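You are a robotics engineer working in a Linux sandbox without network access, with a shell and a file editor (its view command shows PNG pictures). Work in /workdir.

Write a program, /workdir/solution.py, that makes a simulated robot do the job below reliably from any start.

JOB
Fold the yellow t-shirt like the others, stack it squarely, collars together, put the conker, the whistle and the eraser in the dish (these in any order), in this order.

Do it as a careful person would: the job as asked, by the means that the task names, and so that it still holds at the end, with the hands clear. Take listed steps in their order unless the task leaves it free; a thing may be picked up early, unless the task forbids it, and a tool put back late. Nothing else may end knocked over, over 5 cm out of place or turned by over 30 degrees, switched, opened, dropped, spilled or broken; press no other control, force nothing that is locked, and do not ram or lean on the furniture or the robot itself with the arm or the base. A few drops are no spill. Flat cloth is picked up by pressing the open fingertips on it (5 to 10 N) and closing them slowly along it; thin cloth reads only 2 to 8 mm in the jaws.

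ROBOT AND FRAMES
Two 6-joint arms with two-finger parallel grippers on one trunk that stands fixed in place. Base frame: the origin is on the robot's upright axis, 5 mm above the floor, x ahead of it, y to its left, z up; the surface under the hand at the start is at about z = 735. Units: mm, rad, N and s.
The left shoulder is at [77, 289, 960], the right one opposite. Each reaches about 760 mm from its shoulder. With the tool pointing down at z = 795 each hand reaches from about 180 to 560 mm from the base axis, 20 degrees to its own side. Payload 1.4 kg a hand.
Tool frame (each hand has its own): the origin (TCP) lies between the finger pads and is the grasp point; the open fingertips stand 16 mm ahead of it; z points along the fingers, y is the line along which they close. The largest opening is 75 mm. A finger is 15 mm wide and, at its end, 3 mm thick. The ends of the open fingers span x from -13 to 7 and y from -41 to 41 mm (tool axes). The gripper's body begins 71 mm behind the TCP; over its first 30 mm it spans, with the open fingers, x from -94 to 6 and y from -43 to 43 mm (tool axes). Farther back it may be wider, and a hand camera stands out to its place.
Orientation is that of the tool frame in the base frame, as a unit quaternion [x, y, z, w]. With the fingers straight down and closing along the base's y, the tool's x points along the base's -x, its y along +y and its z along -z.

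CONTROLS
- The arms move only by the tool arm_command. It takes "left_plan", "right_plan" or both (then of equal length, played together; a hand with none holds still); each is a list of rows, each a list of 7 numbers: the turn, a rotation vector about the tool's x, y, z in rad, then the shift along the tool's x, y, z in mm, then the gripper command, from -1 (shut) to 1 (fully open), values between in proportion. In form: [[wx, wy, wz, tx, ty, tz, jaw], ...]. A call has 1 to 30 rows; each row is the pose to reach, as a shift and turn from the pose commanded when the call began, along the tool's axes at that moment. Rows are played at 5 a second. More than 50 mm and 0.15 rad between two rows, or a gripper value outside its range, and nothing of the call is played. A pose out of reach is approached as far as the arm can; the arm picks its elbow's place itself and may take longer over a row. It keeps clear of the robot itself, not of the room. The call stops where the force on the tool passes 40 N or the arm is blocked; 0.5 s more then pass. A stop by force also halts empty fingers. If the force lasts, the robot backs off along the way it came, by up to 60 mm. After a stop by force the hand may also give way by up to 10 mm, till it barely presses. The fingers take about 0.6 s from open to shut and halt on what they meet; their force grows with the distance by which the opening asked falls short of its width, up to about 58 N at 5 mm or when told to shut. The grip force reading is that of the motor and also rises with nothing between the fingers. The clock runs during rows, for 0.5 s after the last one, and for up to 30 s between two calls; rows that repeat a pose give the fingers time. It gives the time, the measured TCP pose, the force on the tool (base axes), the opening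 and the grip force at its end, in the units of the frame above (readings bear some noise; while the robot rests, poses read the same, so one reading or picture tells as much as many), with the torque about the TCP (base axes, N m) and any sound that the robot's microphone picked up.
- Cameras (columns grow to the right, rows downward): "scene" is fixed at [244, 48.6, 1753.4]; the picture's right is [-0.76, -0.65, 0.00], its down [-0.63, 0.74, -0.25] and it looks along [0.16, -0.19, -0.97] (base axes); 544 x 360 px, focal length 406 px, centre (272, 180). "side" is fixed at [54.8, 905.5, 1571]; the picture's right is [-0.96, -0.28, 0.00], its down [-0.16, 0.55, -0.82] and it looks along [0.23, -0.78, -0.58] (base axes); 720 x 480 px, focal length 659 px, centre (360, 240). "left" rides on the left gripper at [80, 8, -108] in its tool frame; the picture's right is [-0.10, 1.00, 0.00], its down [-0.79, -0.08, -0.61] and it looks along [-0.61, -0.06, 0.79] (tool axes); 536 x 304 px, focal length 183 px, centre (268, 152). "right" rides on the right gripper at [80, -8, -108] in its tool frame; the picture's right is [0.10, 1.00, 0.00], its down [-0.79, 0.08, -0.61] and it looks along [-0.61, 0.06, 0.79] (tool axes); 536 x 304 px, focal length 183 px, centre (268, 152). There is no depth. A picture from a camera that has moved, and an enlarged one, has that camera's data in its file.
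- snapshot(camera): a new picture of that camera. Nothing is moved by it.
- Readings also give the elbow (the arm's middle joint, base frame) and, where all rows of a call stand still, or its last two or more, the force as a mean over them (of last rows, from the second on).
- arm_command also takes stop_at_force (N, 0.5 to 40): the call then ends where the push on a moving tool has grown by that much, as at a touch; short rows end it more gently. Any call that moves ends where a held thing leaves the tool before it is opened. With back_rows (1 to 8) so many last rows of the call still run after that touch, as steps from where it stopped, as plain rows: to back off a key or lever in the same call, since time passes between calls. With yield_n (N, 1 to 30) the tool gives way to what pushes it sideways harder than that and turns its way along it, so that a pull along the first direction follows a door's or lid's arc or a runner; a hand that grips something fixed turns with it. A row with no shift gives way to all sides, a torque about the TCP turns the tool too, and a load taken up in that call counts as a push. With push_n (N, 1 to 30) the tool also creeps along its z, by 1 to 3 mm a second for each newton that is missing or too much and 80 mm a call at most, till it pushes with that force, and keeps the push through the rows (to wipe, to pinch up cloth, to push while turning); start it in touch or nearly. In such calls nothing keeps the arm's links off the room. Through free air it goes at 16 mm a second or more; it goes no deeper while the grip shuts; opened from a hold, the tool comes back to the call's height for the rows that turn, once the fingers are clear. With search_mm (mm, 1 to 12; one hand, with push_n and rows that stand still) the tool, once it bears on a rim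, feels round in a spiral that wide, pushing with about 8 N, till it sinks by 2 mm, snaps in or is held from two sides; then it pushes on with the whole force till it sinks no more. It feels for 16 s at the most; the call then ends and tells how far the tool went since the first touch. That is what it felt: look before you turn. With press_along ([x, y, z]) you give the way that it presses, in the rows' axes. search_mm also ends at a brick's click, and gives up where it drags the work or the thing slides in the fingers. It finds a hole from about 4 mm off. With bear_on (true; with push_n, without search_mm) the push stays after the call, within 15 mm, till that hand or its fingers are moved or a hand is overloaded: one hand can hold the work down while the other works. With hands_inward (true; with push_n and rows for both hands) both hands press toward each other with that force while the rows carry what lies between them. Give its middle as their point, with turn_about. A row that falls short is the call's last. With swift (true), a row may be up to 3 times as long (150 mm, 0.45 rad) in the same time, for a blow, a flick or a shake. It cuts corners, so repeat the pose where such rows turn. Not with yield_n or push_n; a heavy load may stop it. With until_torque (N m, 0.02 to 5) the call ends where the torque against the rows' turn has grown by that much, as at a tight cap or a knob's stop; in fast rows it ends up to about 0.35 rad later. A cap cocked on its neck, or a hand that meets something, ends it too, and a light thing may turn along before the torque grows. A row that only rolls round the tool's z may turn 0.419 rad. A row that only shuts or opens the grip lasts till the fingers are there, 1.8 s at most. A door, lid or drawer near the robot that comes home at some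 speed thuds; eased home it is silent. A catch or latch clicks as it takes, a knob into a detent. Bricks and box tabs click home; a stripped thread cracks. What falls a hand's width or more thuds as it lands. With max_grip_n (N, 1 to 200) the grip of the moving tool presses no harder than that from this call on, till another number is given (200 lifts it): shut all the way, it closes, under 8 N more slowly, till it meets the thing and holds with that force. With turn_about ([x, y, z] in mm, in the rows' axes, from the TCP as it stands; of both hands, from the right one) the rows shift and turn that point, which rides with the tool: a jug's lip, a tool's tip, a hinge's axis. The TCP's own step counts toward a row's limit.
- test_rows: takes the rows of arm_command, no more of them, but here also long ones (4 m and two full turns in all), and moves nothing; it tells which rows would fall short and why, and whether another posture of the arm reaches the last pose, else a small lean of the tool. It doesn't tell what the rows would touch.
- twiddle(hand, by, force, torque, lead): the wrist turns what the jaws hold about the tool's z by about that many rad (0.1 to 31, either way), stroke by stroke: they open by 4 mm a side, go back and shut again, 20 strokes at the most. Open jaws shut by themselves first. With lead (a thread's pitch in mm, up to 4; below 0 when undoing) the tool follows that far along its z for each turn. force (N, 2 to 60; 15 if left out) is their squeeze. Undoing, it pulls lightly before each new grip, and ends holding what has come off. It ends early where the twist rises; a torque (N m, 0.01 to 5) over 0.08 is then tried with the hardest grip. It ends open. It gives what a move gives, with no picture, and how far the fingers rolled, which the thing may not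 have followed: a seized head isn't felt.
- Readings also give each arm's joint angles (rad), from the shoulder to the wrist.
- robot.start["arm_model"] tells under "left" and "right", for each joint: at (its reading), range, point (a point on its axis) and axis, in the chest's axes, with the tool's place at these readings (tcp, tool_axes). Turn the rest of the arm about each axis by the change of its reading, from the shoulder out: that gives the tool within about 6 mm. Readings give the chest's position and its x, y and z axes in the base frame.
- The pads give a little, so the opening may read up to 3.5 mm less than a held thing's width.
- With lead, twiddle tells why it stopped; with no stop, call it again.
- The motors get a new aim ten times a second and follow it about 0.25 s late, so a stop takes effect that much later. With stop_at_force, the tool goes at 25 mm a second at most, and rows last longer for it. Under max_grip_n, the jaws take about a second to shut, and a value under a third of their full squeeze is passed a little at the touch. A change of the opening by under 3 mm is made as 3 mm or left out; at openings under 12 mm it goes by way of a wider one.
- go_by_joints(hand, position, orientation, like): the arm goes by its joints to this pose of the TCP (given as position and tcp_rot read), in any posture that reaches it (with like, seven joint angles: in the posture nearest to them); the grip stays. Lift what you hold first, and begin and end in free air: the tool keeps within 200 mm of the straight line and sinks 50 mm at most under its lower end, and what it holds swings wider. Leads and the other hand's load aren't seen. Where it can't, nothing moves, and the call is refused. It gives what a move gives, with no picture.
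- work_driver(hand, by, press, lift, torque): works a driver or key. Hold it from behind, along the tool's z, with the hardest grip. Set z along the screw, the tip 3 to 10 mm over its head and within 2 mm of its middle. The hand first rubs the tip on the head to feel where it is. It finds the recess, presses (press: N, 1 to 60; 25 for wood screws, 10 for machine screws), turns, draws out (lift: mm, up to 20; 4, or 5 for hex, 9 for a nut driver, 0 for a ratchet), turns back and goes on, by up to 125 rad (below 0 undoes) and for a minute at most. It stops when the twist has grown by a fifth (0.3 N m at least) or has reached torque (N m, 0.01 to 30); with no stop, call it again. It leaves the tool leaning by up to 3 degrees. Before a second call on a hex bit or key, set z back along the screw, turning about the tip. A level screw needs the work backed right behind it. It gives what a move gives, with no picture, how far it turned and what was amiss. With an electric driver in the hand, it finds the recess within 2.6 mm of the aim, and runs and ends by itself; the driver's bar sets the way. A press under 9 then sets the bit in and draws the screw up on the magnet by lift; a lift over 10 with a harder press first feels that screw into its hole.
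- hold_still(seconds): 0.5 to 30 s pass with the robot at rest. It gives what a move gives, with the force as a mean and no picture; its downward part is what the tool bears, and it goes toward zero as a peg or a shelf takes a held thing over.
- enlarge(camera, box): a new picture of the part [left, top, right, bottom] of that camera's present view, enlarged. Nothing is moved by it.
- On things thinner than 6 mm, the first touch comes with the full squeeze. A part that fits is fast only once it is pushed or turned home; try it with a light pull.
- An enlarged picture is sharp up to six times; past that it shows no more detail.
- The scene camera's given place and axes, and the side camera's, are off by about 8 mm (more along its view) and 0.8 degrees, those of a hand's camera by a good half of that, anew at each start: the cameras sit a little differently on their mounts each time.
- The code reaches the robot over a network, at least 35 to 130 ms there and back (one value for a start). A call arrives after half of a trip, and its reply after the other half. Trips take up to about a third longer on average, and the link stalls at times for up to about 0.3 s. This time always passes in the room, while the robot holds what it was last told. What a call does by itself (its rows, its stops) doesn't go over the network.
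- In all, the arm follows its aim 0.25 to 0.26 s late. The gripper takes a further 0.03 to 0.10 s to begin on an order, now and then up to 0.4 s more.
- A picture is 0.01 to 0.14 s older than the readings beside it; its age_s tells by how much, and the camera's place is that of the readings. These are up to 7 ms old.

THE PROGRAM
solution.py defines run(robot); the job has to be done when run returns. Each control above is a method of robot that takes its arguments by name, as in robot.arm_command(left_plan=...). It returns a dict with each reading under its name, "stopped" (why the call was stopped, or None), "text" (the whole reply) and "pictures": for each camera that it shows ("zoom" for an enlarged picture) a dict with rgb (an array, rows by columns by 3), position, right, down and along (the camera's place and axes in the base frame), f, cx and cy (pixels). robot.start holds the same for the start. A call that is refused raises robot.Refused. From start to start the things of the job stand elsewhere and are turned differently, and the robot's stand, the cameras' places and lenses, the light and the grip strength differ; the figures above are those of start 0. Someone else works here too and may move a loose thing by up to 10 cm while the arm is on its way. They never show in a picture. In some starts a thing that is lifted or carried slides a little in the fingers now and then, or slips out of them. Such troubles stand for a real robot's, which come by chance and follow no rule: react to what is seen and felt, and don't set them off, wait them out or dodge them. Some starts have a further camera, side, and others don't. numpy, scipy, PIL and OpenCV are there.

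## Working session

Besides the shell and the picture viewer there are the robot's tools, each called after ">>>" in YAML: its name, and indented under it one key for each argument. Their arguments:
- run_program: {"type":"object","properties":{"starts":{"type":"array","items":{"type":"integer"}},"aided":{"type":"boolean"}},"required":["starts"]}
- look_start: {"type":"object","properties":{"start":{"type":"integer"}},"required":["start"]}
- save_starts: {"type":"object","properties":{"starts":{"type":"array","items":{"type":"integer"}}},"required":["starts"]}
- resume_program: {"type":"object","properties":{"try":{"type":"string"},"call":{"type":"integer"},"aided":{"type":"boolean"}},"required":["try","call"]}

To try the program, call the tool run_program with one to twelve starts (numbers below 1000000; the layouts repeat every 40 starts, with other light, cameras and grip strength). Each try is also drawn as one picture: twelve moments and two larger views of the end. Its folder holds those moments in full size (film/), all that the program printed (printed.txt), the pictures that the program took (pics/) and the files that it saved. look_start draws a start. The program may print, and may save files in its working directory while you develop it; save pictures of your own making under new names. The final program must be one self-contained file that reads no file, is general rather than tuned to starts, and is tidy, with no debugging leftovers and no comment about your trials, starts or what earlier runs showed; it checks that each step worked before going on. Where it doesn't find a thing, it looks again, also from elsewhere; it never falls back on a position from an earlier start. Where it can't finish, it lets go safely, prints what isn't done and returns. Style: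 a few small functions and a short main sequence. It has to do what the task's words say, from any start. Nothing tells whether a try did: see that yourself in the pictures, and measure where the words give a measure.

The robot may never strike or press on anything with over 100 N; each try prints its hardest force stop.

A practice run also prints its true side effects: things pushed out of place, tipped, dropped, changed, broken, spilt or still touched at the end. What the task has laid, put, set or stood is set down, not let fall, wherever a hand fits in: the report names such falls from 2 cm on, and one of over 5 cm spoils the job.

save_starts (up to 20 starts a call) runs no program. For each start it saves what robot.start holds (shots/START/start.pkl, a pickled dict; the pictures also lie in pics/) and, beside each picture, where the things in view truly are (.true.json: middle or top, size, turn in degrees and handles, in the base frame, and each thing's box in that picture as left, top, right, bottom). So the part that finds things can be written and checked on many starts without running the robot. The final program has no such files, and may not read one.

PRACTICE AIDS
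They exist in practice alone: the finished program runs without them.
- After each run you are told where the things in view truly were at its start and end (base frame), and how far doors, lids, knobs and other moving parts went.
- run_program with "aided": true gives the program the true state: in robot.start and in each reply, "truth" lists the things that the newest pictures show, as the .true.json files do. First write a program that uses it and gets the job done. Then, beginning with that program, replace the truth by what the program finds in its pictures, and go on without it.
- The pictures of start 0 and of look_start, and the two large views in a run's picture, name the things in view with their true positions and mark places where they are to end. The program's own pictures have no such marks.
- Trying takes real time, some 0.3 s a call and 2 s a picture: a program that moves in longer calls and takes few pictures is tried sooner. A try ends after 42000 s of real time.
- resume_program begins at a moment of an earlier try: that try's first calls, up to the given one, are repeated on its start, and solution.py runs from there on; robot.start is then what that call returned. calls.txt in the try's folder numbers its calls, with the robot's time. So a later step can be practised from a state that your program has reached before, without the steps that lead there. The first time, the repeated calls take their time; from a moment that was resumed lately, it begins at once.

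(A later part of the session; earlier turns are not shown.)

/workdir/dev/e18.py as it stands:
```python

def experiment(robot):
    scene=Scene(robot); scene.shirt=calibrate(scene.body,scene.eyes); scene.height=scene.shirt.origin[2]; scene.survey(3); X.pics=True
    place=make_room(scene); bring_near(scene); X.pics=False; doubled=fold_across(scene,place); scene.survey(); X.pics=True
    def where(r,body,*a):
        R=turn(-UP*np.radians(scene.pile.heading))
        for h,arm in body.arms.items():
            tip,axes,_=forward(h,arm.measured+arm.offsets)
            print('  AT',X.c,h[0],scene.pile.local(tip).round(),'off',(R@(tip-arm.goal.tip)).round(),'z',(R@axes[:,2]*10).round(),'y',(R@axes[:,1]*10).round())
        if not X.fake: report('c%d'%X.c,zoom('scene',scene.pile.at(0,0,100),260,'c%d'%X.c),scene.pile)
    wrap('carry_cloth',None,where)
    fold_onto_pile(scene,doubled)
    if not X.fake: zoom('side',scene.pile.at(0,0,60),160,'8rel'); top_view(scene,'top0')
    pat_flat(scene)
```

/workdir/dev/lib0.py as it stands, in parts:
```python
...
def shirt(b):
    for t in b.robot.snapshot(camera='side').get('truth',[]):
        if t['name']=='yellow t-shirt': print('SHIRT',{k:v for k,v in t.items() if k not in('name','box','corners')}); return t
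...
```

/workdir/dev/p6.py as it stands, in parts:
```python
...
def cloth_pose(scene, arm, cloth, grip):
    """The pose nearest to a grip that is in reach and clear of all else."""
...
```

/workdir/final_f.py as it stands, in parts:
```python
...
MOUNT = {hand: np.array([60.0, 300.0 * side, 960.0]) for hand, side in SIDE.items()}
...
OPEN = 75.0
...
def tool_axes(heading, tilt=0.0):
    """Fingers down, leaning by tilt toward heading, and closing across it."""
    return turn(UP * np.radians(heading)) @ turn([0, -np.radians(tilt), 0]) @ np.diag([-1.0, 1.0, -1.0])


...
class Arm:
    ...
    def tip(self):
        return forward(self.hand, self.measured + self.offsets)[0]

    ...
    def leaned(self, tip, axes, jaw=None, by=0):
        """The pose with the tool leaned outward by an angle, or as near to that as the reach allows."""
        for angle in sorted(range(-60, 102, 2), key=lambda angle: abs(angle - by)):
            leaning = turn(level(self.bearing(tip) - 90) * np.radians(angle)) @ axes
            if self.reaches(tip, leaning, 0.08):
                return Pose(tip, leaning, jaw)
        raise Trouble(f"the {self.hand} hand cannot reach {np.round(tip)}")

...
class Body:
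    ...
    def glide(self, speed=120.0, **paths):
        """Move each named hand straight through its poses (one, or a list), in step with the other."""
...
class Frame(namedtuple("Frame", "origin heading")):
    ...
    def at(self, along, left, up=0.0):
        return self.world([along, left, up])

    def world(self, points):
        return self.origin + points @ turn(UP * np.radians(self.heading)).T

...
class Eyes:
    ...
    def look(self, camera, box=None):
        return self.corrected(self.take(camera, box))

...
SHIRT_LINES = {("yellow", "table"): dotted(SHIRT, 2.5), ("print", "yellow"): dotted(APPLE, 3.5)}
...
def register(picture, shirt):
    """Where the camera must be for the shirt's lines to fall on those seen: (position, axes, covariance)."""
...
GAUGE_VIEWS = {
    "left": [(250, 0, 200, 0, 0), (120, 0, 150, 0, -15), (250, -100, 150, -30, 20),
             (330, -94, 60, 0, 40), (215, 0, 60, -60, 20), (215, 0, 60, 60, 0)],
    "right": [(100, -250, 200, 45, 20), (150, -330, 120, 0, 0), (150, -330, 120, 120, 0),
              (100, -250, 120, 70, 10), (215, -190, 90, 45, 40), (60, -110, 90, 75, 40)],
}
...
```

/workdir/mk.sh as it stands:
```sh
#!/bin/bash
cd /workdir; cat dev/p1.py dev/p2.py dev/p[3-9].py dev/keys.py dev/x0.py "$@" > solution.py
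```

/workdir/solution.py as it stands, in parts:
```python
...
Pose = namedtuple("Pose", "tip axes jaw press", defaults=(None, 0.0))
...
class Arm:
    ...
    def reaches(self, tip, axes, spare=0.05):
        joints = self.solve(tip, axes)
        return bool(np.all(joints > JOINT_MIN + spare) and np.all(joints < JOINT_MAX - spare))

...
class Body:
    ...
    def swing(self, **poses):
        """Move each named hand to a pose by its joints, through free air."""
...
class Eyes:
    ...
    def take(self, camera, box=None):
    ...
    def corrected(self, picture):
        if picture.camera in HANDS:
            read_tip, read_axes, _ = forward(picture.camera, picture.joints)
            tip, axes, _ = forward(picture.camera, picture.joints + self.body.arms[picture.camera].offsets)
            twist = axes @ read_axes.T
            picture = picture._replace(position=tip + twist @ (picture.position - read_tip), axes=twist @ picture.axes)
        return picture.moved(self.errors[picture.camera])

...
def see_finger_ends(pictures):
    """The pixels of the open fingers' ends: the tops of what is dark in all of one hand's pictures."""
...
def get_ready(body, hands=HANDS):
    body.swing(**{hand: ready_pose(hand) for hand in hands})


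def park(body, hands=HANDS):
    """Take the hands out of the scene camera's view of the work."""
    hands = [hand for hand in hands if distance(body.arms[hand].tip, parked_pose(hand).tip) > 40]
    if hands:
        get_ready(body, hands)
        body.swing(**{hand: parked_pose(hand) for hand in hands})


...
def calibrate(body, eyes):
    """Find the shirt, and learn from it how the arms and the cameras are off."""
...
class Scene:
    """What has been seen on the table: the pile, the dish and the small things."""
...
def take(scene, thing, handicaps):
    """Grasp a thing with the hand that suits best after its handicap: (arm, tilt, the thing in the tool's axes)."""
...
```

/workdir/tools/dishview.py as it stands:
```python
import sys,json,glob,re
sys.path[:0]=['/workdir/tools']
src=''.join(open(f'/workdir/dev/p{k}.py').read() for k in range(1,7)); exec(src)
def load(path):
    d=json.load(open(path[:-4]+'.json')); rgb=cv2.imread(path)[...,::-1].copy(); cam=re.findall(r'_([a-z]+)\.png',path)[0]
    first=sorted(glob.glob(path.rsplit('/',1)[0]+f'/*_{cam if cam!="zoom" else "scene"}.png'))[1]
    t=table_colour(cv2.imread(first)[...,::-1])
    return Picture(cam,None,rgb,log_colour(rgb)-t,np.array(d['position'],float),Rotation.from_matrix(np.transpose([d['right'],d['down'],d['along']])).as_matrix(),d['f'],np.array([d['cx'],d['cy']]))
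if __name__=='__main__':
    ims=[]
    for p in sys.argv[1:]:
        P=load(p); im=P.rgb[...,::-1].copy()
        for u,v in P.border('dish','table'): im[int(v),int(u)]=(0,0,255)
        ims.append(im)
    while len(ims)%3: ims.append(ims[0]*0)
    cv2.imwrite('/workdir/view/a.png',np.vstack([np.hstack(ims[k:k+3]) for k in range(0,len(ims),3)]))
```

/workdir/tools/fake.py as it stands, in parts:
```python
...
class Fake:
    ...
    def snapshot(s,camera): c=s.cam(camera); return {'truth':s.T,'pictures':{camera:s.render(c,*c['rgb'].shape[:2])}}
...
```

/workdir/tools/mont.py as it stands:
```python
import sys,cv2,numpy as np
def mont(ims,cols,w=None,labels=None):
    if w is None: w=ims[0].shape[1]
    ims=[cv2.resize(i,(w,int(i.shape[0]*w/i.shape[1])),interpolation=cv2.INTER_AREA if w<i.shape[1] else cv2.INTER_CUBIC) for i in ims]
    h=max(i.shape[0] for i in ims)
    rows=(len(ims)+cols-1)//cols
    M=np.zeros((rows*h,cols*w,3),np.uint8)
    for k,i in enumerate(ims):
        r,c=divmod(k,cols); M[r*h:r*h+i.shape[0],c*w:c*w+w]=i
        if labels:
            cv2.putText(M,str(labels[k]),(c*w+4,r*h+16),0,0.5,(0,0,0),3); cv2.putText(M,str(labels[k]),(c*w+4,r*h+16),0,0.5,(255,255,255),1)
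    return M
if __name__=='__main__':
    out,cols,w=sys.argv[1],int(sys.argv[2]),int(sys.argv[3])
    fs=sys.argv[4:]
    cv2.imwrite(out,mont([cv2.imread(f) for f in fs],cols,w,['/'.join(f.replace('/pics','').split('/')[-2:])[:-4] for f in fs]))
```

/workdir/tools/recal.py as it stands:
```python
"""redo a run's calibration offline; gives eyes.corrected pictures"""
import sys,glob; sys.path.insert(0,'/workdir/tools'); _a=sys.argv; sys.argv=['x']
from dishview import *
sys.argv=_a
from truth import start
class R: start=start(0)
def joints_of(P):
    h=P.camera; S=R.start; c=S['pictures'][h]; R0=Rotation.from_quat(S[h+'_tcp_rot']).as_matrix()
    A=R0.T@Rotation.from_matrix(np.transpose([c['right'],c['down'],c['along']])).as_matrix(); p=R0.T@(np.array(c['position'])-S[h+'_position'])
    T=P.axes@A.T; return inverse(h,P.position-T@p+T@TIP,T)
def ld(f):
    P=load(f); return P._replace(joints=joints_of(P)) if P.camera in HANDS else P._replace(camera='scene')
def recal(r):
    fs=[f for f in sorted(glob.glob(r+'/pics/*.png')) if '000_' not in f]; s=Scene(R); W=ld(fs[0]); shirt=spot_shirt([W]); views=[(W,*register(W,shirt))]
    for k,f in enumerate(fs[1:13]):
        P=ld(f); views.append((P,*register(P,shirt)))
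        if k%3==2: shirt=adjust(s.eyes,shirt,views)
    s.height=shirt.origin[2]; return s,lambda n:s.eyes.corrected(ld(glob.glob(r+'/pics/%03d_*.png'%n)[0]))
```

>>> run_program:
  starts: [747,787,754,27]
  aided: true

```text
start 747: the program ran to its end; ended at 172 s after 98 calls; force stops 0; side effects: none; picture: runs/069_start747/film.png
truly, at the start (base frame, mm): yellow t-shirt middle [547.0, 187.0, 748.0], its own corners (two of the hem, then the upper outer ends) [[343.0, 387.0, 747.0], [293.0, 57.0, 748.0], [623.0, -79.0, 748.0], [698.0, 420.0, 748.0]], the middle of its top edge [748.0, 157.0, 747.0], 100% lying open; conker middle [326.0, -188.0, 757.0], turned -96.0 degrees; finds dish top [306.0, -293.0, 749.0], turned -94.0 degrees; whistle middle [393.0, -11.0, 754.0], turned -30.0 degrees; eraser middle [320.0, -40.0, 753.0], turned -31.0 degrees; dish middle [306.0, -293.0, 759.0], turned -94.0 degrees; folded green t-shirt middle [537.0, -216.0, 797.0], turned -75.0 degrees; folded white t-shirt middle [543.0, -223.0, 776.0], turned -74.0 degrees; folded blue t-shirt middle [547.0, -214.0, 755.0], turned -77.0 degrees
truly, at the end (base frame, mm): yellow t-shirt middle [525.0, -214.0, 821.0], its own corners (two of the hem, then the upper outer ends) [[604.0, -133.0, 809.0], [613.0, -177.0, 809.0], [549.0, -136.0, 809.0], [565.0, -243.0, 817.0]], the middle of its top edge [624.0, -187.0, 824.0], 25% lying open; conker middle [326.0, -188.0, 757.0], turned -96.0 degrees; finds dish top [306.0, -293.0, 749.0], turned -94.0 degrees; whistle middle [393.0, -11.0, 754.0], turned -30.0 degrees; eraser middle [320.0, -40.0, 753.0], turned -31.0 degrees; dish middle [306.0, -293.0, 759.0], turned -94.0 degrees

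start 787: the program ran to its end; ended at 179 s after 98 calls; force stops 0; side effects: none; picture: runs/069_start787/film.png
truly, at the start (base frame, mm): yellow t-shirt middle [547.0, 187.0, 749.0], its own corners (two of the hem, then the upper outer ends) [[343.0, 387.0, 749.0], [293.0, 57.0, 749.0], [623.0, -79.0, 750.0], [698.0, 420.0, 750.0]], the middle of its top edge [748.0, 157.0, 749.0], 100% lying open; conker middle [326.0, -188.0, 759.0], turned -96.0 degrees; finds dish top [306.0, -293.0, 751.0], turned -94.0 degrees; whistle middle [393.0, -11.0, 756.0], turned -30.0 degrees; eraser middle [320.0, -40.0, 755.0], turned -31.0 degrees; dish middle [306.0, -293.0, 761.0], turned -94.0 degrees; folded green t-shirt middle [537.0, -216.0, 799.0], turned -75.0 degrees; folded white t-shirt middle [543.0, -223.0, 778.0], turned -74.0 degrees; folded blue t-shirt middle [547.0, -214.0, 757.0], turned -77.0 degrees
truly, at the end (base frame, mm): yellow t-shirt middle [519.0, -215.0, 824.0], its own corners (two of the hem, then the upper outer ends) [[602.0, -160.0, 811.0], [585.0, -177.0, 812.0], [545.0, -143.0, 810.0], [561.0, -245.0, 820.0]], the middle of its top edge [616.0, -192.0, 819.0], 25% lying open; conker middle [326.0, -188.0, 759.0], turned -96.0 degrees; finds dish top [306.0, -293.0, 751.0], turned -94.0 degrees; whistle middle [393.0, -11.0, 756.0], turned -30.0 degrees; eraser middle [320.0, -40.0, 755.0], turned -31.0 degrees; dish middle [306.0, -293.0, 761.0], turned -94.0 degrees

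start 754: the program ran to its end; ended at 169 s after 98 calls; force stops 0; side effects: none; picture: runs/069_start754/film.png
truly, at the start (base frame, mm): yellow t-shirt middle [442.0, 229.0, 748.0], its own corners (two of the hem, then the upper outer ends) [[213.0, 399.0, 747.0], [208.0, 66.0, 748.0], [553.0, -25.0, 748.0], [560.0, 480.0, 748.0]], the middle of its top edge [645.0, 226.0, 747.0], 100% lying open; conker middle [339.0, 4.0, 757.0], turned -143.0 degrees; finds dish top [290.0, -273.0, 749.0], turned -98.0 degrees; whistle middle [252.0, -143.0, 754.0], turned -37.0 degrees; eraser middle [251.0, 18.0, 753.0], turned -5.0 degrees; dish middle [290.0, -273.0, 759.0], turned -98.0 degrees; folded green t-shirt middle [503.0, -164.0, 797.0], turned -91.0 degrees; folded white t-shirt middle [507.0, -174.0, 776.0], turned -90.0 degrees; folded blue t-shirt middle [512.0, -170.0, 755.0], turned -92.0 degrees
truly, at the end (base frame, mm): yellow t-shirt middle [493.0, -166.0, 820.0], its own corners (two of the hem, then the upper outer ends) [[602.0, -88.0, 810.0], [606.0, -179.0, 809.0], [515.0, -102.0, 809.0], [525.0, -195.0, 817.0]], the middle of its top edge [588.0, -169.0, 817.0], 26% lying open; conker middle [339.0, 4.0, 757.0], turned -143.0 degrees; finds dish top [290.0, -273.0, 749.0], turned -98.0 degrees; whistle middle [252.0, -143.0, 754.0], turned -37.0 degrees; eraser middle [251.0, 18.0, 753.0], turned -5.0 degrees; dish middle [290.0, -273.0, 759.0], turned -98.0 degrees

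start 27: the program ran to its end; ended at 163 s after 98 calls; force stops 0; side effects: none; picture: runs/069_start27/film.png
truly, at the start (base frame, mm): yellow t-shirt middle [547.0, 187.0, 733.0], its own corners (two of the hem, then the upper outer ends) [[343.0, 387.0, 732.0], [293.0, 57.0, 733.0], [623.0, -79.0, 733.0], [698.0, 420.0, 733.0]], the middle of its top edge [748.0, 157.0, 732.0], 100% lying open; conker middle [326.0, -188.0, 742.0], turned -96.0 degrees; finds dish top [306.0, -293.0, 734.0], turned -94.0 degrees; whistle middle [393.0, -11.0, 739.0], turned -30.0 degrees; eraser middle [320.0, -40.0, 738.0], turned -31.0 degrees; dish middle [306.0, -293.0, 744.0], turned -94.0 degrees; folded green t-shirt middle [537.0, -216.0, 782.0], turned -75.0 degrees; folded white t-shirt middle [543.0, -223.0, 761.0], turned -74.0 degrees; folded blue t-shirt middle [547.0, -214.0, 740.0], turned -77.0 degrees
truly, at the end (base frame, mm): yellow t-shirt middle [522.0, -220.0, 808.0], its own corners (two of the hem, then the upper outer ends) [[600.0, -184.0, 794.0], [566.0, -194.0, 801.0], [530.0, -144.0, 794.0], [567.0, -250.0, 802.0]], the middle of its top edge [614.0, -180.0, 794.0], 26% lying open; conker middle [326.0, -188.0, 742.0], turned -96.0 degrees; finds dish top [306.0, -293.0, 734.0], turned -94.0 degrees; whistle middle [393.0, -11.0, 739.0], turned -30.0 degrees; eraser middle [320.0, -40.0, 738.0], turned -31.0 degrees; dish middle [306.0, -293.0, 744.0], turned -94.0 degrees
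```

```bash
cd /workdir && cp final_e.py solution.py; D=$(ls -d runs/* | tail -4); for d in $D; do echo $d; grep -E "SHIRT (half|end)|PINCH|FINAL|TRIM" $d/out.txt | sed -E 's/ +/ /g; s/, /,/g'; done; python3 tools/mont.py view/b.png 4 380 $(for d in $D; do ls $d/x_top.png; done) $(for d in $D; do ls $d/x_p*_right.png; done); python3 tools/tiperr.py $D runs/059_start747 runs/059_start789
```

```text
runs/069_start27
TRIM [-14. 4. -1.]
PINCH left 3.6 85 14
PINCH right 3.1 85 24
SHIRT half corners [[423,159,-1],[418,-156,-1],[381,-180,-3],[318,179,-2]] neck [433. 11. 2.] top 34 open 0.5 size None
PINCH left 6.2 0 32
PINCH right 4.2 89 30
FINAL [-118. -83.] [114. 99.] [231. 182.]
SHIRT end corners [[88,22,61],[53,22,68],[32,80,61],[38,-32,69]] neck [103. 22. 61.] top 100 open 0.26 size None
FINAL [-122. -84.] [113. 102.] [235. 186.]
runs/069_start747
TRIM [-11. 3. 1.]
PINCH left 3.6 85 14
PINCH right 3.4 85 26
SHIRT half corners [[432,162,0],[420,-163,3],[413,-123,18],[326,181,-1]] neck [433. 13. 6.] top 36 open 0.49 size None
PINCH left 6.3 0 32
PINCH right 4.8 89 30
FINAL [-110. -77.] [112. 106.] [222. 183.]
SHIRT end corners [[103,67,62],[100,22,62],[49,79,62],[37,-29,70]] neck [108. 10. 77.] top 99 open 0.25 size None
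FINAL [-113. -76.] [110. 107.] [223. 183.]
runs/069_start754
TRIM [-8. 6. -2.]
PINCH left 3.7 85 14
PINCH right 3.7 85 14
SHIRT half corners [[443,163,1],[432,-154,1],[411,-113,21],[328,196,0]] neck [431. 6. 6.] top 39 open 0.5 size None
PINCH left 4.4 0 32
PINCH right 4.4 89 30
FINAL [-111. -88.] [109. 111.] [220. 199.]
SHIRT end corners [[111,81,64],[114,-10,63],[24,67,63],[33,-26,71]] neck [96. -0. 71.] top 98 open 0.26 size None
FINAL [-112. -89.] [107. 111.] [219. 201.]
runs/069_start787
TRIM [-13. 4. -0.]
PINCH left 3.4 85 14
PINCH right 3.1 85 26
SHIRT half corners [[429,159,7],[429,-161,2],[346,-180,-54],[316,179,1]] neck [435. 16. 6.] top 32 open 0.51 size None
PINCH left 4.3 0 32
PINCH right 4.5 89 30
FINAL [-129. -78.] [105. 99.] [234. 177.]
SHIRT end corners [[93,43,64],[73,31,65],[42,74,63],[33,-29,73]] neck [99. 8. 72.] top 104 open 0.25 size None
FINAL [-132. -78.] [105. 103.] [236. 182.]
27 27 l tip [5 0 1] ground [3 -2] fit [2 -1] | r tip [-2 -14 0] ground [-2 -16] fit None
747 27 l tip [2 -2 5] ground [3 0] fit [1 1] | r tip [-2 -13 3] ground [-2 -12] fit None
754 34 l tip [1 -0 -1] ground [0 -2] fit [-6 1] | r tip [-4 -6 -2] ground [-2 -8] fit None
787 27 l tip [3 2 0] ground [1 -0] fit [-4 -2] | r tip [-1 -10 0] ground [-1 -16] fit None
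747 27 l tip [1 1 1] ground [1 -1] fit [1 -4] | r tip [-5 -13 -1] ground [-5 -17] fit None
789 29 l tip [-2 -3 -1] ground [0 -1] fit [1 -2] | r tip [1 1 -1] ground [1 -3] fit None
```

View /workdir/view/b.png

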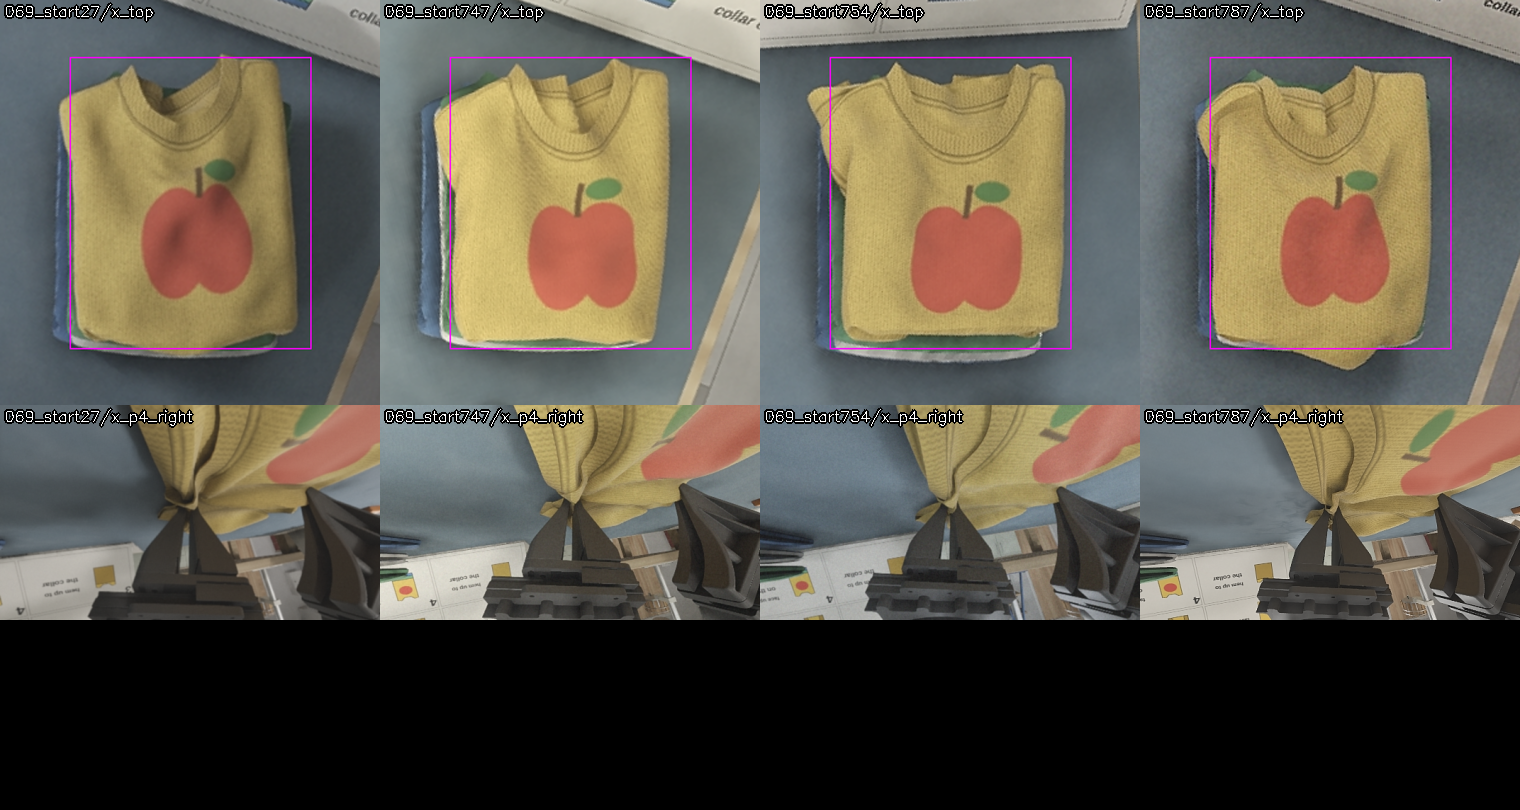

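```bash
cd /workdir && cat > dev/e19.py <<'E'

_hover=hover
def hover(scene,cloth,lines,grips):
    cloth,poses=_hover(scene,cloth,lines,grips); arm=scene.body.right
    if lines is SHIRT_LINES:
        def err_now():
            C=scene.eyes.look('right'); pos,ax,_=register(C,cloth)
            return cloth.world(pos+ax@C.axes.T@(arm.tip-C.position))-arm.tip
        err=err_now(); print('TRIM',err.round()); back=arm.goal
        for *place,heading,tilt in GAUGE_VIEWS['right']+[(330,-300,150,80,20),(330,-200,150,80,25)]:
            scene.body.glide(240,right=arm.leaned(cloth.at(*place),tool_axes(heading,tilt),OPEN)); print('TRIM again',arm.tip.round(),err_now().round())
        scene.body.glide(240,right=back)
        err[2]=0; MOUNT['right']+=err; arm.command=(arm.command[0]+err,arm.command[1])
        poses['right']=cloth_pose(scene,arm,cloth,grips['right'])
    return cloth,poses
E
./mk.sh dev/e18.py dev/e19.py
```

```text
(no output)
```

>>> run_program:
  starts: [747,787,754,27]
  aided: true

```text
start 747: the program ran to its end; ended at 182 s after 115 calls; force stops 0; side effects: none; picture: runs/070_start747/film.png
truly, at the start (base frame, mm): yellow t-shirt middle [547.0, 187.0, 748.0], its own corners (two of the hem, then the upper outer ends) [[343.0, 387.0, 747.0], [293.0, 57.0, 748.0], [623.0, -79.0, 748.0], [698.0, 420.0, 748.0]], the middle of its top edge [748.0, 157.0, 747.0], 100% lying open; conker middle [326.0, -188.0, 757.0], turned -96.0 degrees; finds dish top [306.0, -293.0, 749.0], turned -94.0 degrees; whistle middle [393.0, -11.0, 754.0], turned -30.0 degrees; eraser middle [320.0, -40.0, 753.0], turned -31.0 degrees; dish middle [306.0, -293.0, 759.0], turned -94.0 degrees; folded green t-shirt middle [537.0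, -216.0, 797.0], turned -75.0 degrees; folded white t-shirt middle [543.0, -223.0, 776.0], turned -74.0 degrees; folded blue t-shirt middle [547.0, -214.0, 755.0], turned -77.0 degrees
truly, at the end (base frame, mm): yellow t-shirt middle [525.0, -224.0, 822.0], its own corners (two of the hem, then the upper outer ends) [[601.0, -201.0, 822.0], [612.0, -196.0, 810.0], [584.0, -170.0, 809.0], [546.0, -235.0, 819.0]], the middle of its top edge [616.0, -179.0, 810.0], 26% lying open; conker middle [326.0, -188.0, 757.0], turned -96.0 degrees; finds dish top [306.0, -293.0, 749.0], turned -94.0 degrees; whistle middle [393.0, -11.0, 754.0], turned -30.0 degrees; eraser middle [320.0, -40.0, 753.0], turned -31.0 degrees; dish middle [306.0, -293.0, 759.0], turned -94.0 degrees

start 787: the program ran to its end; ended at 191 s after 115 calls; force stops 0; side effects: none; picture: runs/070_start787/film.png
truly, at the start (base frame, mm): yellow t-shirt middle [547.0, 187.0, 749.0], its own corners (two of the hem, then the upper outer ends) [[343.0, 387.0, 749.0], [293.0, 57.0, 749.0], [623.0, -79.0, 750.0], [698.0, 420.0, 750.0]], the middle of its top edge [748.0, 157.0, 749.0], 100% lying open; conker middle [326.0, -188.0, 759.0], turned -96.0 degrees; finds dish top [306.0, -293.0, 751.0], turned -94.0 degrees; whistle middle [393.0, -11.0, 756.0], turned -30.0 degrees; eraser middle [320.0, -40.0, 755.0], turned -31.0 degrees; dish middle [306.0, -293.0, 761.0], turned -94.0 degrees; folded green t-shirt middle [537.0, -216.0, 799.0], turned -75.0 degrees; folded white t-shirt middle [543.0, -223.0, 778.0], turned -74.0 degrees; folded blue t-shirt middle [547.0, -214.0, 757.0], turned -77.0 degrees
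truly, at the end (base frame, mm): yellow t-shirt middle [528.0, -218.0, 822.0], its own corners (two of the hem, then the upper outer ends) [[613.0, -155.0, 811.0], [635.0, -211.0, 811.0], [567.0, -156.0, 810.0], [561.0, -247.0, 820.0]], the middle of its top edge [627.0, -188.0, 815.0], 27% lying open; conker middle [326.0, -188.0, 759.0], turned -96.0 degrees; finds dish top [306.0, -293.0, 751.0], turned -94.0 degrees; whistle middle [393.0, -11.0, 756.0], turned -30.0 degrees; eraser middle [320.0, -40.0, 755.0], turned -31.0 degrees; dish middle [306.0, -293.0, 761.0], turned -94.0 degrees

start 754: the program ran to its end; ended at 186 s after 115 calls; force stops 0; side effects: none; picture: runs/070_start754/film.png
truly, at the start (base frame, mm): yellow t-shirt middle [442.0, 229.0, 748.0], its own corners (two of the hem, then the upper outer ends) [[213.0, 399.0, 747.0], [208.0, 66.0, 748.0], [553.0, -25.0, 748.0], [560.0, 480.0, 748.0]], the middle of its top edge [645.0, 226.0, 747.0], 100% lying open; conker middle [339.0, 4.0, 757.0], turned -143.0 degrees; finds dish top [290.0, -273.0, 749.0], turned -98.0 degrees; whistle middle [252.0, -143.0, 754.0], turned -37.0 degrees; eraser middle [251.0, 18.0, 753.0], turned -5.0 degrees; dish middle [290.0, -273.0, 759.0], turned -98.0 degrees; folded green t-shirt middle [503.0, -164.0, 797.0], turned -91.0 degrees; folded white t-shirt middle [507.0, -174.0, 776.0], turned -90.0 degrees; folded blue t-shirt middle [512.0, -170.0, 755.0], turned -92.0 degrees
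truly, at the end (base frame, mm): yellow t-shirt middle [497.0, -166.0, 820.0], its own corners (two of the hem, then the upper outer ends) [[602.0, -91.0, 812.0], [613.0, -188.0, 809.0], [520.0, -108.0, 808.0], [524.0, -198.0, 819.0]], the middle of its top edge [596.0, -170.0, 815.0], 26% lying open; conker middle [339.0, 4.0, 757.0], turned -143.0 degrees; finds dish top [290.0, -273.0, 749.0], turned -98.0 degrees; whistle middle [252.0, -143.0, 754.0], turned -37.0 degrees; eraser middle [251.0, 18.0, 753.0], turned -5.0 degrees; dish middle [290.0, -273.0, 759.0], turned -98.0 degrees
truly, parts that move: lever nutcracker lever turns from 0 (shut) to 100 (open) degrees: -0 at the start, -0 to -0 on the way, -0 at the end

start 27: the program ran to its end; ended at 193 s after 115 calls; force stops 0; side effects: none; picture: runs/070_start27/film.png
truly, at the start (base frame, mm): yellow t-shirt middle [547.0, 187.0, 733.0], its own corners (two of the hem, then the upper outer ends) [[343.0, 387.0, 732.0], [293.0, 57.0, 733.0], [623.0, -79.0, 733.0], [698.0, 420.0, 733.0]], the middle of its top edge [748.0, 157.0, 732.0], 100% lying open; conker middle [326.0, -188.0, 742.0], turned -96.0 degrees; finds dish top [306.0, -293.0, 734.0], turned -94.0 degrees; whistle middle [393.0, -11.0, 739.0], turned -30.0 degrees; eraser middle [320.0, -40.0, 738.0], turned -31.0 degrees; dish middle [306.0, -293.0, 744.0], turned -94.0 degrees; folded green t-shirt middle [537.0, -216.0, 782.0], turned -75.0 degrees; folded white t-shirt middle [543.0, -223.0, 761.0], turned -74.0 degrees; folded blue t-shirt middle [547.0, -214.0, 740.0], turned -77.0 degrees
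truly, at the end (base frame, mm): yellow t-shirt middle [534.0, -222.0, 805.0], its own corners (two of the hem, then the upper outer ends) [[621.0, -157.0, 794.0], [645.0, -213.0, 794.0], [569.0, -160.0, 794.0], [553.0, -256.0, 802.0]], the middle of its top edge [626.0, -188.0, 795.0], 26% lying open; conker middle [326.0, -188.0, 742.0], turned -96.0 degrees; finds dish top [306.0, -293.0, 734.0], turned -94.0 degrees; whistle middle [393.0, -11.0, 739.0], turned -30.0 degrees; eraser middle [320.0, -40.0, 738.0], turned -31.0 degrees; dish middle [306.0, -293.0, 744.0], turned -94.0 degrees
```

```bash
cd /workdir && cp final_e.py solution.py; D=$(ls -d runs/* | tail -4); for d in $D; do echo $d; grep -E "SHIRT (half|end)|PINCH|FINAL|TRIM" $d/out.txt | sed -E 's/ +/ /g; s/, /,/g'; done; python3 tools/mont.py view/b.png 4 380 $(for d in $D; do ls $d/x_top.png; done)
```

```text
runs/070_start27
TRIM [-13. 4. -0.]
TRIM again [365. -45. 933.] [ 1. -1. -1.]
TRIM again [ 403. -132. 850.] [-0. 3. 4.]
TRIM again [ 402. -133. 852.] [-1. 3. -3.]
TRIM again [367. -43. 851.] [ 2. -1. -0.]
TRIM again [488. -6. 818.] [0. 3. 1.]
TRIM again [352. 103. 821.] [ 2. -4. -2.]
TRIM again [ 585. -132. 881.] [-19. 10. 0.]
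TRIM again [597. -35. 869.] [-15. 8. -1.]
PINCH left 3.6 85 14
PINCH right 3.4 85 24
SHIRT half corners [[429,165,0],[432,-160,0],[394,-160,3],[311,171,-1]] neck [432. 16. 6.] top 35 open 0.5 size None
PINCH left 5.3 0 32
PINCH right 4.8 89 30
FINAL [-109. -93.] [116. 95.] [225. 188.]
SHIRT end corners [[115,43,62],[124,-17,62],[64,53,62],[24,-35,70]] neck [112. 12. 63.] top 97 open 0.26 size None
FINAL [-109. -95.] [116. 95.] [225. 190.]
runs/070_start747
TRIM [-11. 4. 1.]
TRIM again [365. -42. 946.] [-0. -1. -3.]
TRIM again [ 403. -128. 865.] [2. 4. 3.]
TRIM again [ 404. -130. 866.] [-1. 2. -3.]
TRIM again [368. -41. 865.] [ 1. -0. -1.]
TRIM again [492. -5. 836.] [-0. 2. 1.]
TRIM again [351. 106. 837.] [ 1. -5. -3.]
TRIM again [ 586. -127. 896.] [-17. 10. 1.]
TRIM again [606. -25. 895.] [-19. 7. -1.]
PINCH left 3.8 85 14
PINCH right 3.1 85 24
SHIRT half corners [[421,171,0],[434,-154,0],[386,-171,0],[340,182,-1]] neck [438. 19. 5.] top 37 open 0.51 size None
PINCH left 6.5 0 32
PINCH right 4.0 89 30
FINAL [-119. -98.] [109. 102.] [228. 200.]
SHIRT end corners [[83,3,75],[95,5,63],[75,37,62],[21,-15,72]] neck [103. 20. 63.] top 104 open 0.26 size None
FINAL [-124. -100.] [109. 104.] [233. 204.]
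runs/070_start754
TRIM [-8. 6. -2.]
TRIM again [298. -17. 947.] [-1. -1. -1.]
TRIM again [346. -98. 865.] [-2. 4. 4.]
TRIM again [345. -99. 866.] [-4. 2. -0.]
TRIM again [297. -15. 865.] [-0. -1. -1.]
TRIM again [411. 41. 835.] [-1. 3. -0.]
TRIM again [260. 124. 837.] [ 2. -6. -2.]
TRIM again [526. -73. 896.] [-11. 12. -1.]
TRIM again [531. 30. 897.] [-12. 11. -3.]
PINCH left 3.7 85 14
PINCH right 3.7 85 14
SHIRT half corners [[422,161,0],[427,-155,10],[413,-116,16],[326,190,-1]] neck [433. 4. 5.] top 37 open 0.48 size None
PINCH left 4.4 0 32
PINCH right 4.8 88 32
FINAL [-108. -92.] [112. 108.] [220. 199.]
SHIRT end corners [[110,77,65],[121,-20,62],[28,60,61],[32,-30,72]] neck [104. -2. 68.] top 96 open 0.26 size None
FINAL [-108. -93.] [112. 108.] [220. 201.]
runs/070_start787
TRIM [-14. 4. -0.]
TRIM again [366. -44. 948.] [-2. -0. -2.]
TRIM again [ 404. -129. 867.] [0. 5. 3.]
TRIM again [ 403. -130. 867.] [ 0. 1. -1.]
TRIM again [367. -43. 867.] [-0. -1. -1.]
TRIM again [491. -2. 838.] [ 0. 4. -0.]
TRIM again [352. 105. 838.] [ 2. -5. -3.]
TRIM again [ 587. -130. 897.] [-18. 11. -0.]
TRIM again [602. -30. 896.] [-19. 7. -2.]
PINCH left 3.6 85 14
PINCH right 3.2 85 26
SHIRT half corners [[430,160,1],[403,-156,11],[395,-136,26],[318,176,0]] neck [436. 15. 4.] top 32 open 0.48 size None
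PINCH left 4.7 0 32
PINCH right 4.5 89 30
FINAL [-110. -96.] [113. 99.] [223. 195.]
SHIRT end corners [[106,44,63],[112,-16,63],[61,55,62],[32,-31,72]] neck [111. 8. 67.] top 98 open 0.27 size None
FINAL [-111. -97.] [113. 99.] [224. 196.]
```

View /workdir/view/b.png

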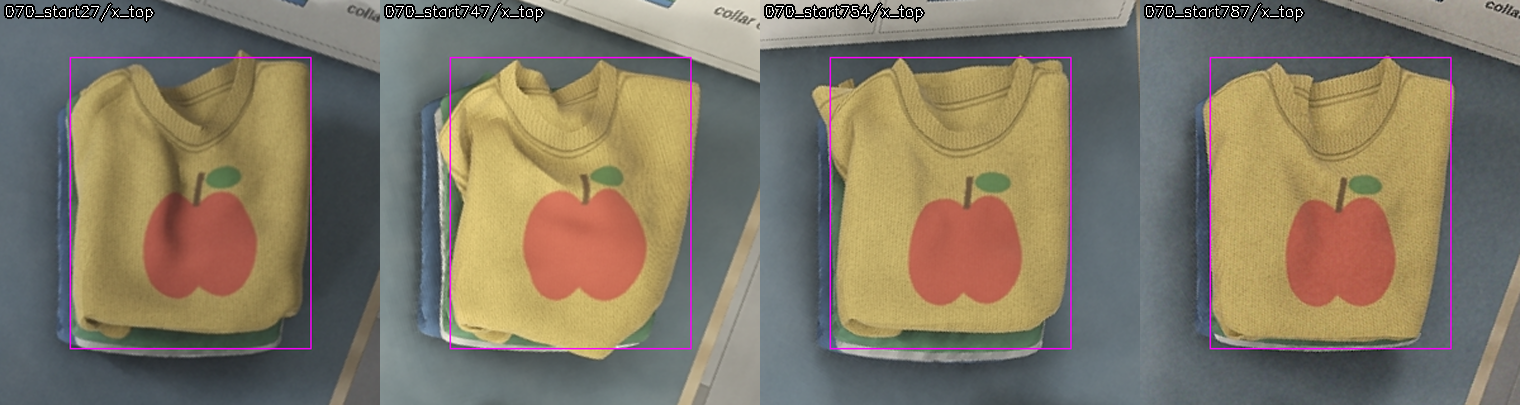

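```bash
cd /workdir && cat dev/p[1-6].py > solution.py && cat >> solution.py <<'E'

def run(robot):
    import pickle
    scene=Scene(robot); body=scene.body; shirt=scene.shirt=calibrate(body,scene.eyes); rng=np.random.default_rng(1); out=[]
    T={t['name']:t for t in robot.snapshot(camera='scene')['truth']}; fe={}
    for hand,arm in body.arms.items():
        get_ready(body,[hand]); n=0; pics=[]
        while n<(36 if hand=='right' else 24):
            tip=shirt.at(rng.uniform(30,420),rng.uniform(-330,-60) if hand=='right' else rng.uniform(-280,200),rng.uniform(110,260)); ax=tool_axes(rng.uniform(10,110) if hand=='right' else rng.uniform(-70,70),rng.uniform(-10,55))
            if not arm.reaches(tip,ax,0.12) or tip[0]<330: continue
            n+=1; body.swing(**{hand:Pose(tip,ax,OPEN)}); P=scene.eyes.take(hand); pics.append(P)
            out.append((tuple(P._replace(rgb=None,colour=None)),*register(scene.eyes.corrected(P),shirt),arm.tcp,arm.tcp_axes))
        fe[hand]=see_finger_ends(pics); park(body,[hand])
    pickle.dump((out,tuple(shirt),fe,T,{h:dict(off=a.offsets,cam=scene.eyes.errors[h]) for h,a in body.arms.items()}),open('views.pkl','wb'))
    raise RuntimeError('experiment only')
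E
```

```text
(no output)
```

>>> run_program:
  starts: [747,754,741,37]
  aided: true

```text
start 747: the program crashed; ended at 236 s after 160 calls; force stops 0; side effects: none; picture: runs/071_start747/film.png
truly, at the start (base frame, mm): yellow t-shirt middle [547.0, 187.0, 748.0], its own corners (two of the hem, then the upper outer ends) [[343.0, 387.0, 747.0], [293.0, 57.0, 748.0], [623.0, -79.0, 748.0], [698.0, 420.0, 748.0]], the middle of its top edge [748.0, 157.0, 747.0], 100% lying open; conker middle [326.0, -188.0, 757.0], turned -96.0 degrees; finds dish top [306.0, -293.0, 749.0], turned -94.0 degrees; whistle middle [393.0, -11.0, 754.0], turned -30.0 degrees; eraser middle [320.0, -40.0, 753.0], turned -31.0 degrees; dish middle [306.0, -293.0, 759.0], turned -94.0 degrees; folded green t-shirt middle [537.0, -216.0, 797.0], turned -75.0 degrees; folded white t-shirt middle [543.0, -223.0, 776.0], turned -74.0 degrees; folded blue t-shirt middle [547.0, -214.0, 755.0], turned -77.0 degrees
truly, at the end (base frame, mm): yellow t-shirt middle [547.0, 187.0, 748.0], its own corners (two of the hem, then the upper outer ends) [[343.0, 387.0, 747.0], [293.0, 57.0, 748.0], [623.0, -79.0, 748.0], [698.0, 420.0, 748.0]], the middle of its top edge [748.0, 157.0, 747.0], 100% lying open; conker middle [326.0, -188.0, 757.0], turned -96.0 degrees; finds dish top [306.0, -293.0, 749.0], turned -94.0 degrees; whistle middle [393.0, -11.0, 754.0], turned -30.0 degrees; eraser middle [320.0, -40.0, 753.0], turned -31.0 degrees; dish middle [306.0, -293.0, 759.0], turned -94.0 degrees
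Traceback (most recent call last):
  File "solution.py", line 1282, in run
    raise RuntimeError('experiment only')
RuntimeError: experiment only

start 754: the program crashed; ended at 245 s after 160 calls; force stops 0; side effects: none; picture: runs/071_start754/film.png
truly, at the start (base frame, mm): yellow t-shirt middle [442.0, 229.0, 748.0], its own corners (two of the hem, then the upper outer ends) [[213.0, 399.0, 747.0], [208.0, 66.0, 748.0], [553.0, -25.0, 748.0], [560.0, 480.0, 748.0]], the middle of its top edge [645.0, 226.0, 747.0], 100% lying open; conker middle [339.0, 4.0, 757.0], turned -143.0 degrees; finds dish top [290.0, -273.0, 749.0], turned -98.0 degrees; whistle middle [252.0, -143.0, 754.0], turned -37.0 degrees; eraser middle [251.0, 18.0, 753.0], turned -5.0 degrees; dish middle [290.0, -273.0, 759.0], turned -98.0 degrees; folded green t-shirt middle [503.0, -164.0, 797.0], turned -91.0 degrees; folded white t-shirt middle [507.0, -174.0, 776.0], turned -90.0 degrees; folded blue t-shirt middle [512.0, -170.0, 755.0], turned -92.0 degrees
truly, at the end (base frame, mm): yellow t-shirt middle [442.0, 229.0, 748.0], its own corners (two of the hem, then the upper outer ends) [[213.0, 399.0, 747.0], [208.0, 66.0, 748.0], [553.0, -25.0, 748.0], [560.0, 480.0, 748.0]], the middle of its top edge [645.0, 226.0, 747.0], 100% lying open; conker middle [339.0, 4.0, 757.0], turned -143.0 degrees; finds dish top [290.0, -273.0, 749.0], turned -98.0 degrees; whistle middle [252.0, -143.0, 754.0], turned -37.0 degrees; eraser middle [251.0, 18.0, 753.0], turned -5.0 degrees; dish middle [290.0, -273.0, 759.0], turned -98.0 degrees
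Traceback (most recent call last):
  File "solution.py", line 1282, in run
    raise RuntimeError('experiment only')
RuntimeError: experiment only

start 741: the program crashed; ended at 222 s after 160 calls; force stops 0; side effects: none; picture: runs/071_start741/film.png
truly, at the start (base frame, mm): yellow t-shirt middle [564.0, 347.0, 740.0], its own corners (two of the hem, then the upper outer ends) [[345.0, 530.0, 740.0], [320.0, 198.0, 740.0], [659.0, 86.0, 741.0], [697.0, 590.0, 741.0]], the middle of its top edge [766.0, 331.0, 739.0], 100% lying open; conker middle [408.0, 12.0, 750.0], turned -27.0 degrees; finds dish top [367.0, -172.0, 742.0], turned -91.0 degrees; whistle middle [327.0, -19.0, 747.0], turned 118.0 degrees; eraser middle [384.0, 152.0, 746.0], turned 8.0 degrees; dish middle [367.0, -172.0, 752.0], turned -91.0 degrees; folded green t-shirt middle [588.0, -97.0, 790.0], turned -95.0 degrees; folded white t-shirt middle [591.0, -107.0, 769.0], turned -94.0 degrees; folded blue t-shirt middle [597.0, -103.0, 748.0], turned -97.0 degrees
truly, at the end (base frame, mm): yellow t-shirt middle [564.0, 347.0, 740.0], its own corners (two of the hem, then the upper outer ends) [[345.0, 530.0, 740.0], [320.0, 198.0, 740.0], [659.0, 86.0, 741.0], [697.0, 590.0, 741.0]], the middle of its top edge [766.0, 331.0, 739.0], 100% lying open; conker middle [408.0, 12.0, 750.0], turned -27.0 degrees; finds dish top [367.0, -172.0, 742.0], turned -91.0 degrees; whistle middle [327.0, -19.0, 747.0], turned 118.0 degrees; eraser middle [384.0, 152.0, 746.0], turned 8.0 degrees
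Traceback (most recent call last):
  File "solution.py", line 1282, in run
    raise RuntimeError('experiment only')
RuntimeError: experiment only

start 37: the program crashed; ended at 242 s after 160 calls; force stops 0; side effects: none; picture: runs/071_start37/film.png
truly, at the start (base frame, mm): yellow t-shirt middle [556.0, 405.0, 747.0], its own corners (two of the hem, then the upper outer ends) [[328.0, 576.0, 746.0], [321.0, 243.0, 747.0], [665.0, 150.0, 747.0], [677.0, 654.0, 747.0]], the middle of its top edge [759.0, 400.0, 746.0], 100% lying open; conker middle [339.0, 84.0, 756.0], turned -7.0 degrees; finds dish top [391.0, -111.0, 748.0], turned -92.0 degrees; whistle middle [523.0, 143.0, 753.0], turned -180.0 degrees; eraser middle [416.0, 163.0, 752.0], turned 47.0 degrees; dish middle [391.0, -111.0, 758.0], turned -92.0 degrees; folded green t-shirt middle [593.0, -18.0, 796.0], turned -79.0 degrees; folded white t-shirt middle [600.0, -18.0, 775.0], turned -77.0 degrees; folded blue t-shirt middle [604.0, -11.0, 754.0], turned -80.0 degrees
truly, at the end (base frame, mm): yellow t-shirt middle [556.0, 405.0, 747.0], its own corners (two of the hem, then the upper outer ends) [[328.0, 576.0, 746.0], [321.0, 243.0, 747.0], [665.0, 150.0, 747.0], [677.0, 654.0, 747.0]], the middle of its top edge [759.0, 400.0, 746.0], 100% lying open; conker middle [339.0, 84.0, 756.0], turned -7.0 degrees; finds dish top [391.0, -111.0, 748.0], turned -92.0 degrees; whistle middle [523.0, 143.0, 753.0], turned -180.0 degrees; eraser middle [416.0, 163.0, 752.0], turned 47.0 degrees
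Traceback (most recent call last):
  File "solution.py", line 1282, in run
    raise RuntimeError('experiment only')
RuntimeError: experiment only
```

```bash
cd /workdir && cp final_e.py solution.py; ls runs/071*/views.pkl
```

```text
runs/071_start37/views.pkl
runs/071_start741/views.pkl
runs/071_start747/views.pkl
runs/071_start754/views.pkl
```

```bash
cd /workdir && ls && ls dev tools runs | head -150 && wc -l dev/p*.py final_e.py solution.py && md5sum solution.py final_e.py
```

```text
dev
final_a.py
final_b.py
final_c.py
final_d.py
final_e.py
final_f.py
mk.sh
old
pics
runs
shots
solution.py
start0
tools
view
dev:
e1.py
e10.py
e11.py
e12.py
e13.py
e14.py
e15.py
e16.py
e17.py
e18.py
e19.py
e2.py
e3.py
e4.py
e5.py
e6.py
e7.py
e8.py
e9.py
keys.py
lib0.py
old_p6_before_merge.txt
p1.py
p2.py
p3.py
p4.py
p5.py
p6.py
r1.py
r2.py
r3.py
r4.py
states.py
x0.py

runs:
002_start2
003_start0
004_start0
004_start4
004_start9
006_start129
006_start169
006_start209
006_start249
006_start289
006_start329
006_start369
006_start409
006_start449
006_start49
006_start89
006_start9
007_start0
007_start10
007_start11
007_start13
007_start18
007_start3
007_start7
007_start9
008_start129
008_start169
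008_start209
008_start249
008_start289
008_start329
008_start369
008_start409
008_start449
008_start49
008_start89
008_start9
009_start0
009_start1
009_start10
009_start11
009_start12
009_start14
009_start18
009_start2
009_start4
009_start7
010_start0
010_start1
010_start12
010_start14
010_start19
010_start3
010_start4
010_start5
010_start6
010_start7
010_start8
010_start9
011_start0
011_start1
011_start12
011_start14
011_start19
011_start2
011_start3
011_start4
011_start5
011_start6
011_start7
011_start8
012_start0
012_start1
012_start12
012_start14
012_start2
012_start3
012_start4
012_start5
012_start6
012_start7
012_start8
012_start9
013_start0
013_start1
013_start12
013_start14
013_start2
013_start3
013_start4
013_start5
013_start6
013_start7
013_start8
013_start9
014_start0
014_start1
014_start10
014_start12
014_start2
014_start3
014_start4
014_start5
014_start6
014_start7
014_start8
014_start9
015_start0
015_start1
015_start12
015_start14
015_start15
015_start19
   284 dev/p1.py
   313 dev/p2.py
    63 dev/p3.py
   146 dev/p4.py
   174 dev/p5.py
   287 dev/p6.py
  1252 final_e.py
  1252 solution.py
  3771 total
8dc673956d444bfb04566aa6165af4a4  solution.py
8dc673956d444bfb04566aa6165af4a4  final_e.py
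```

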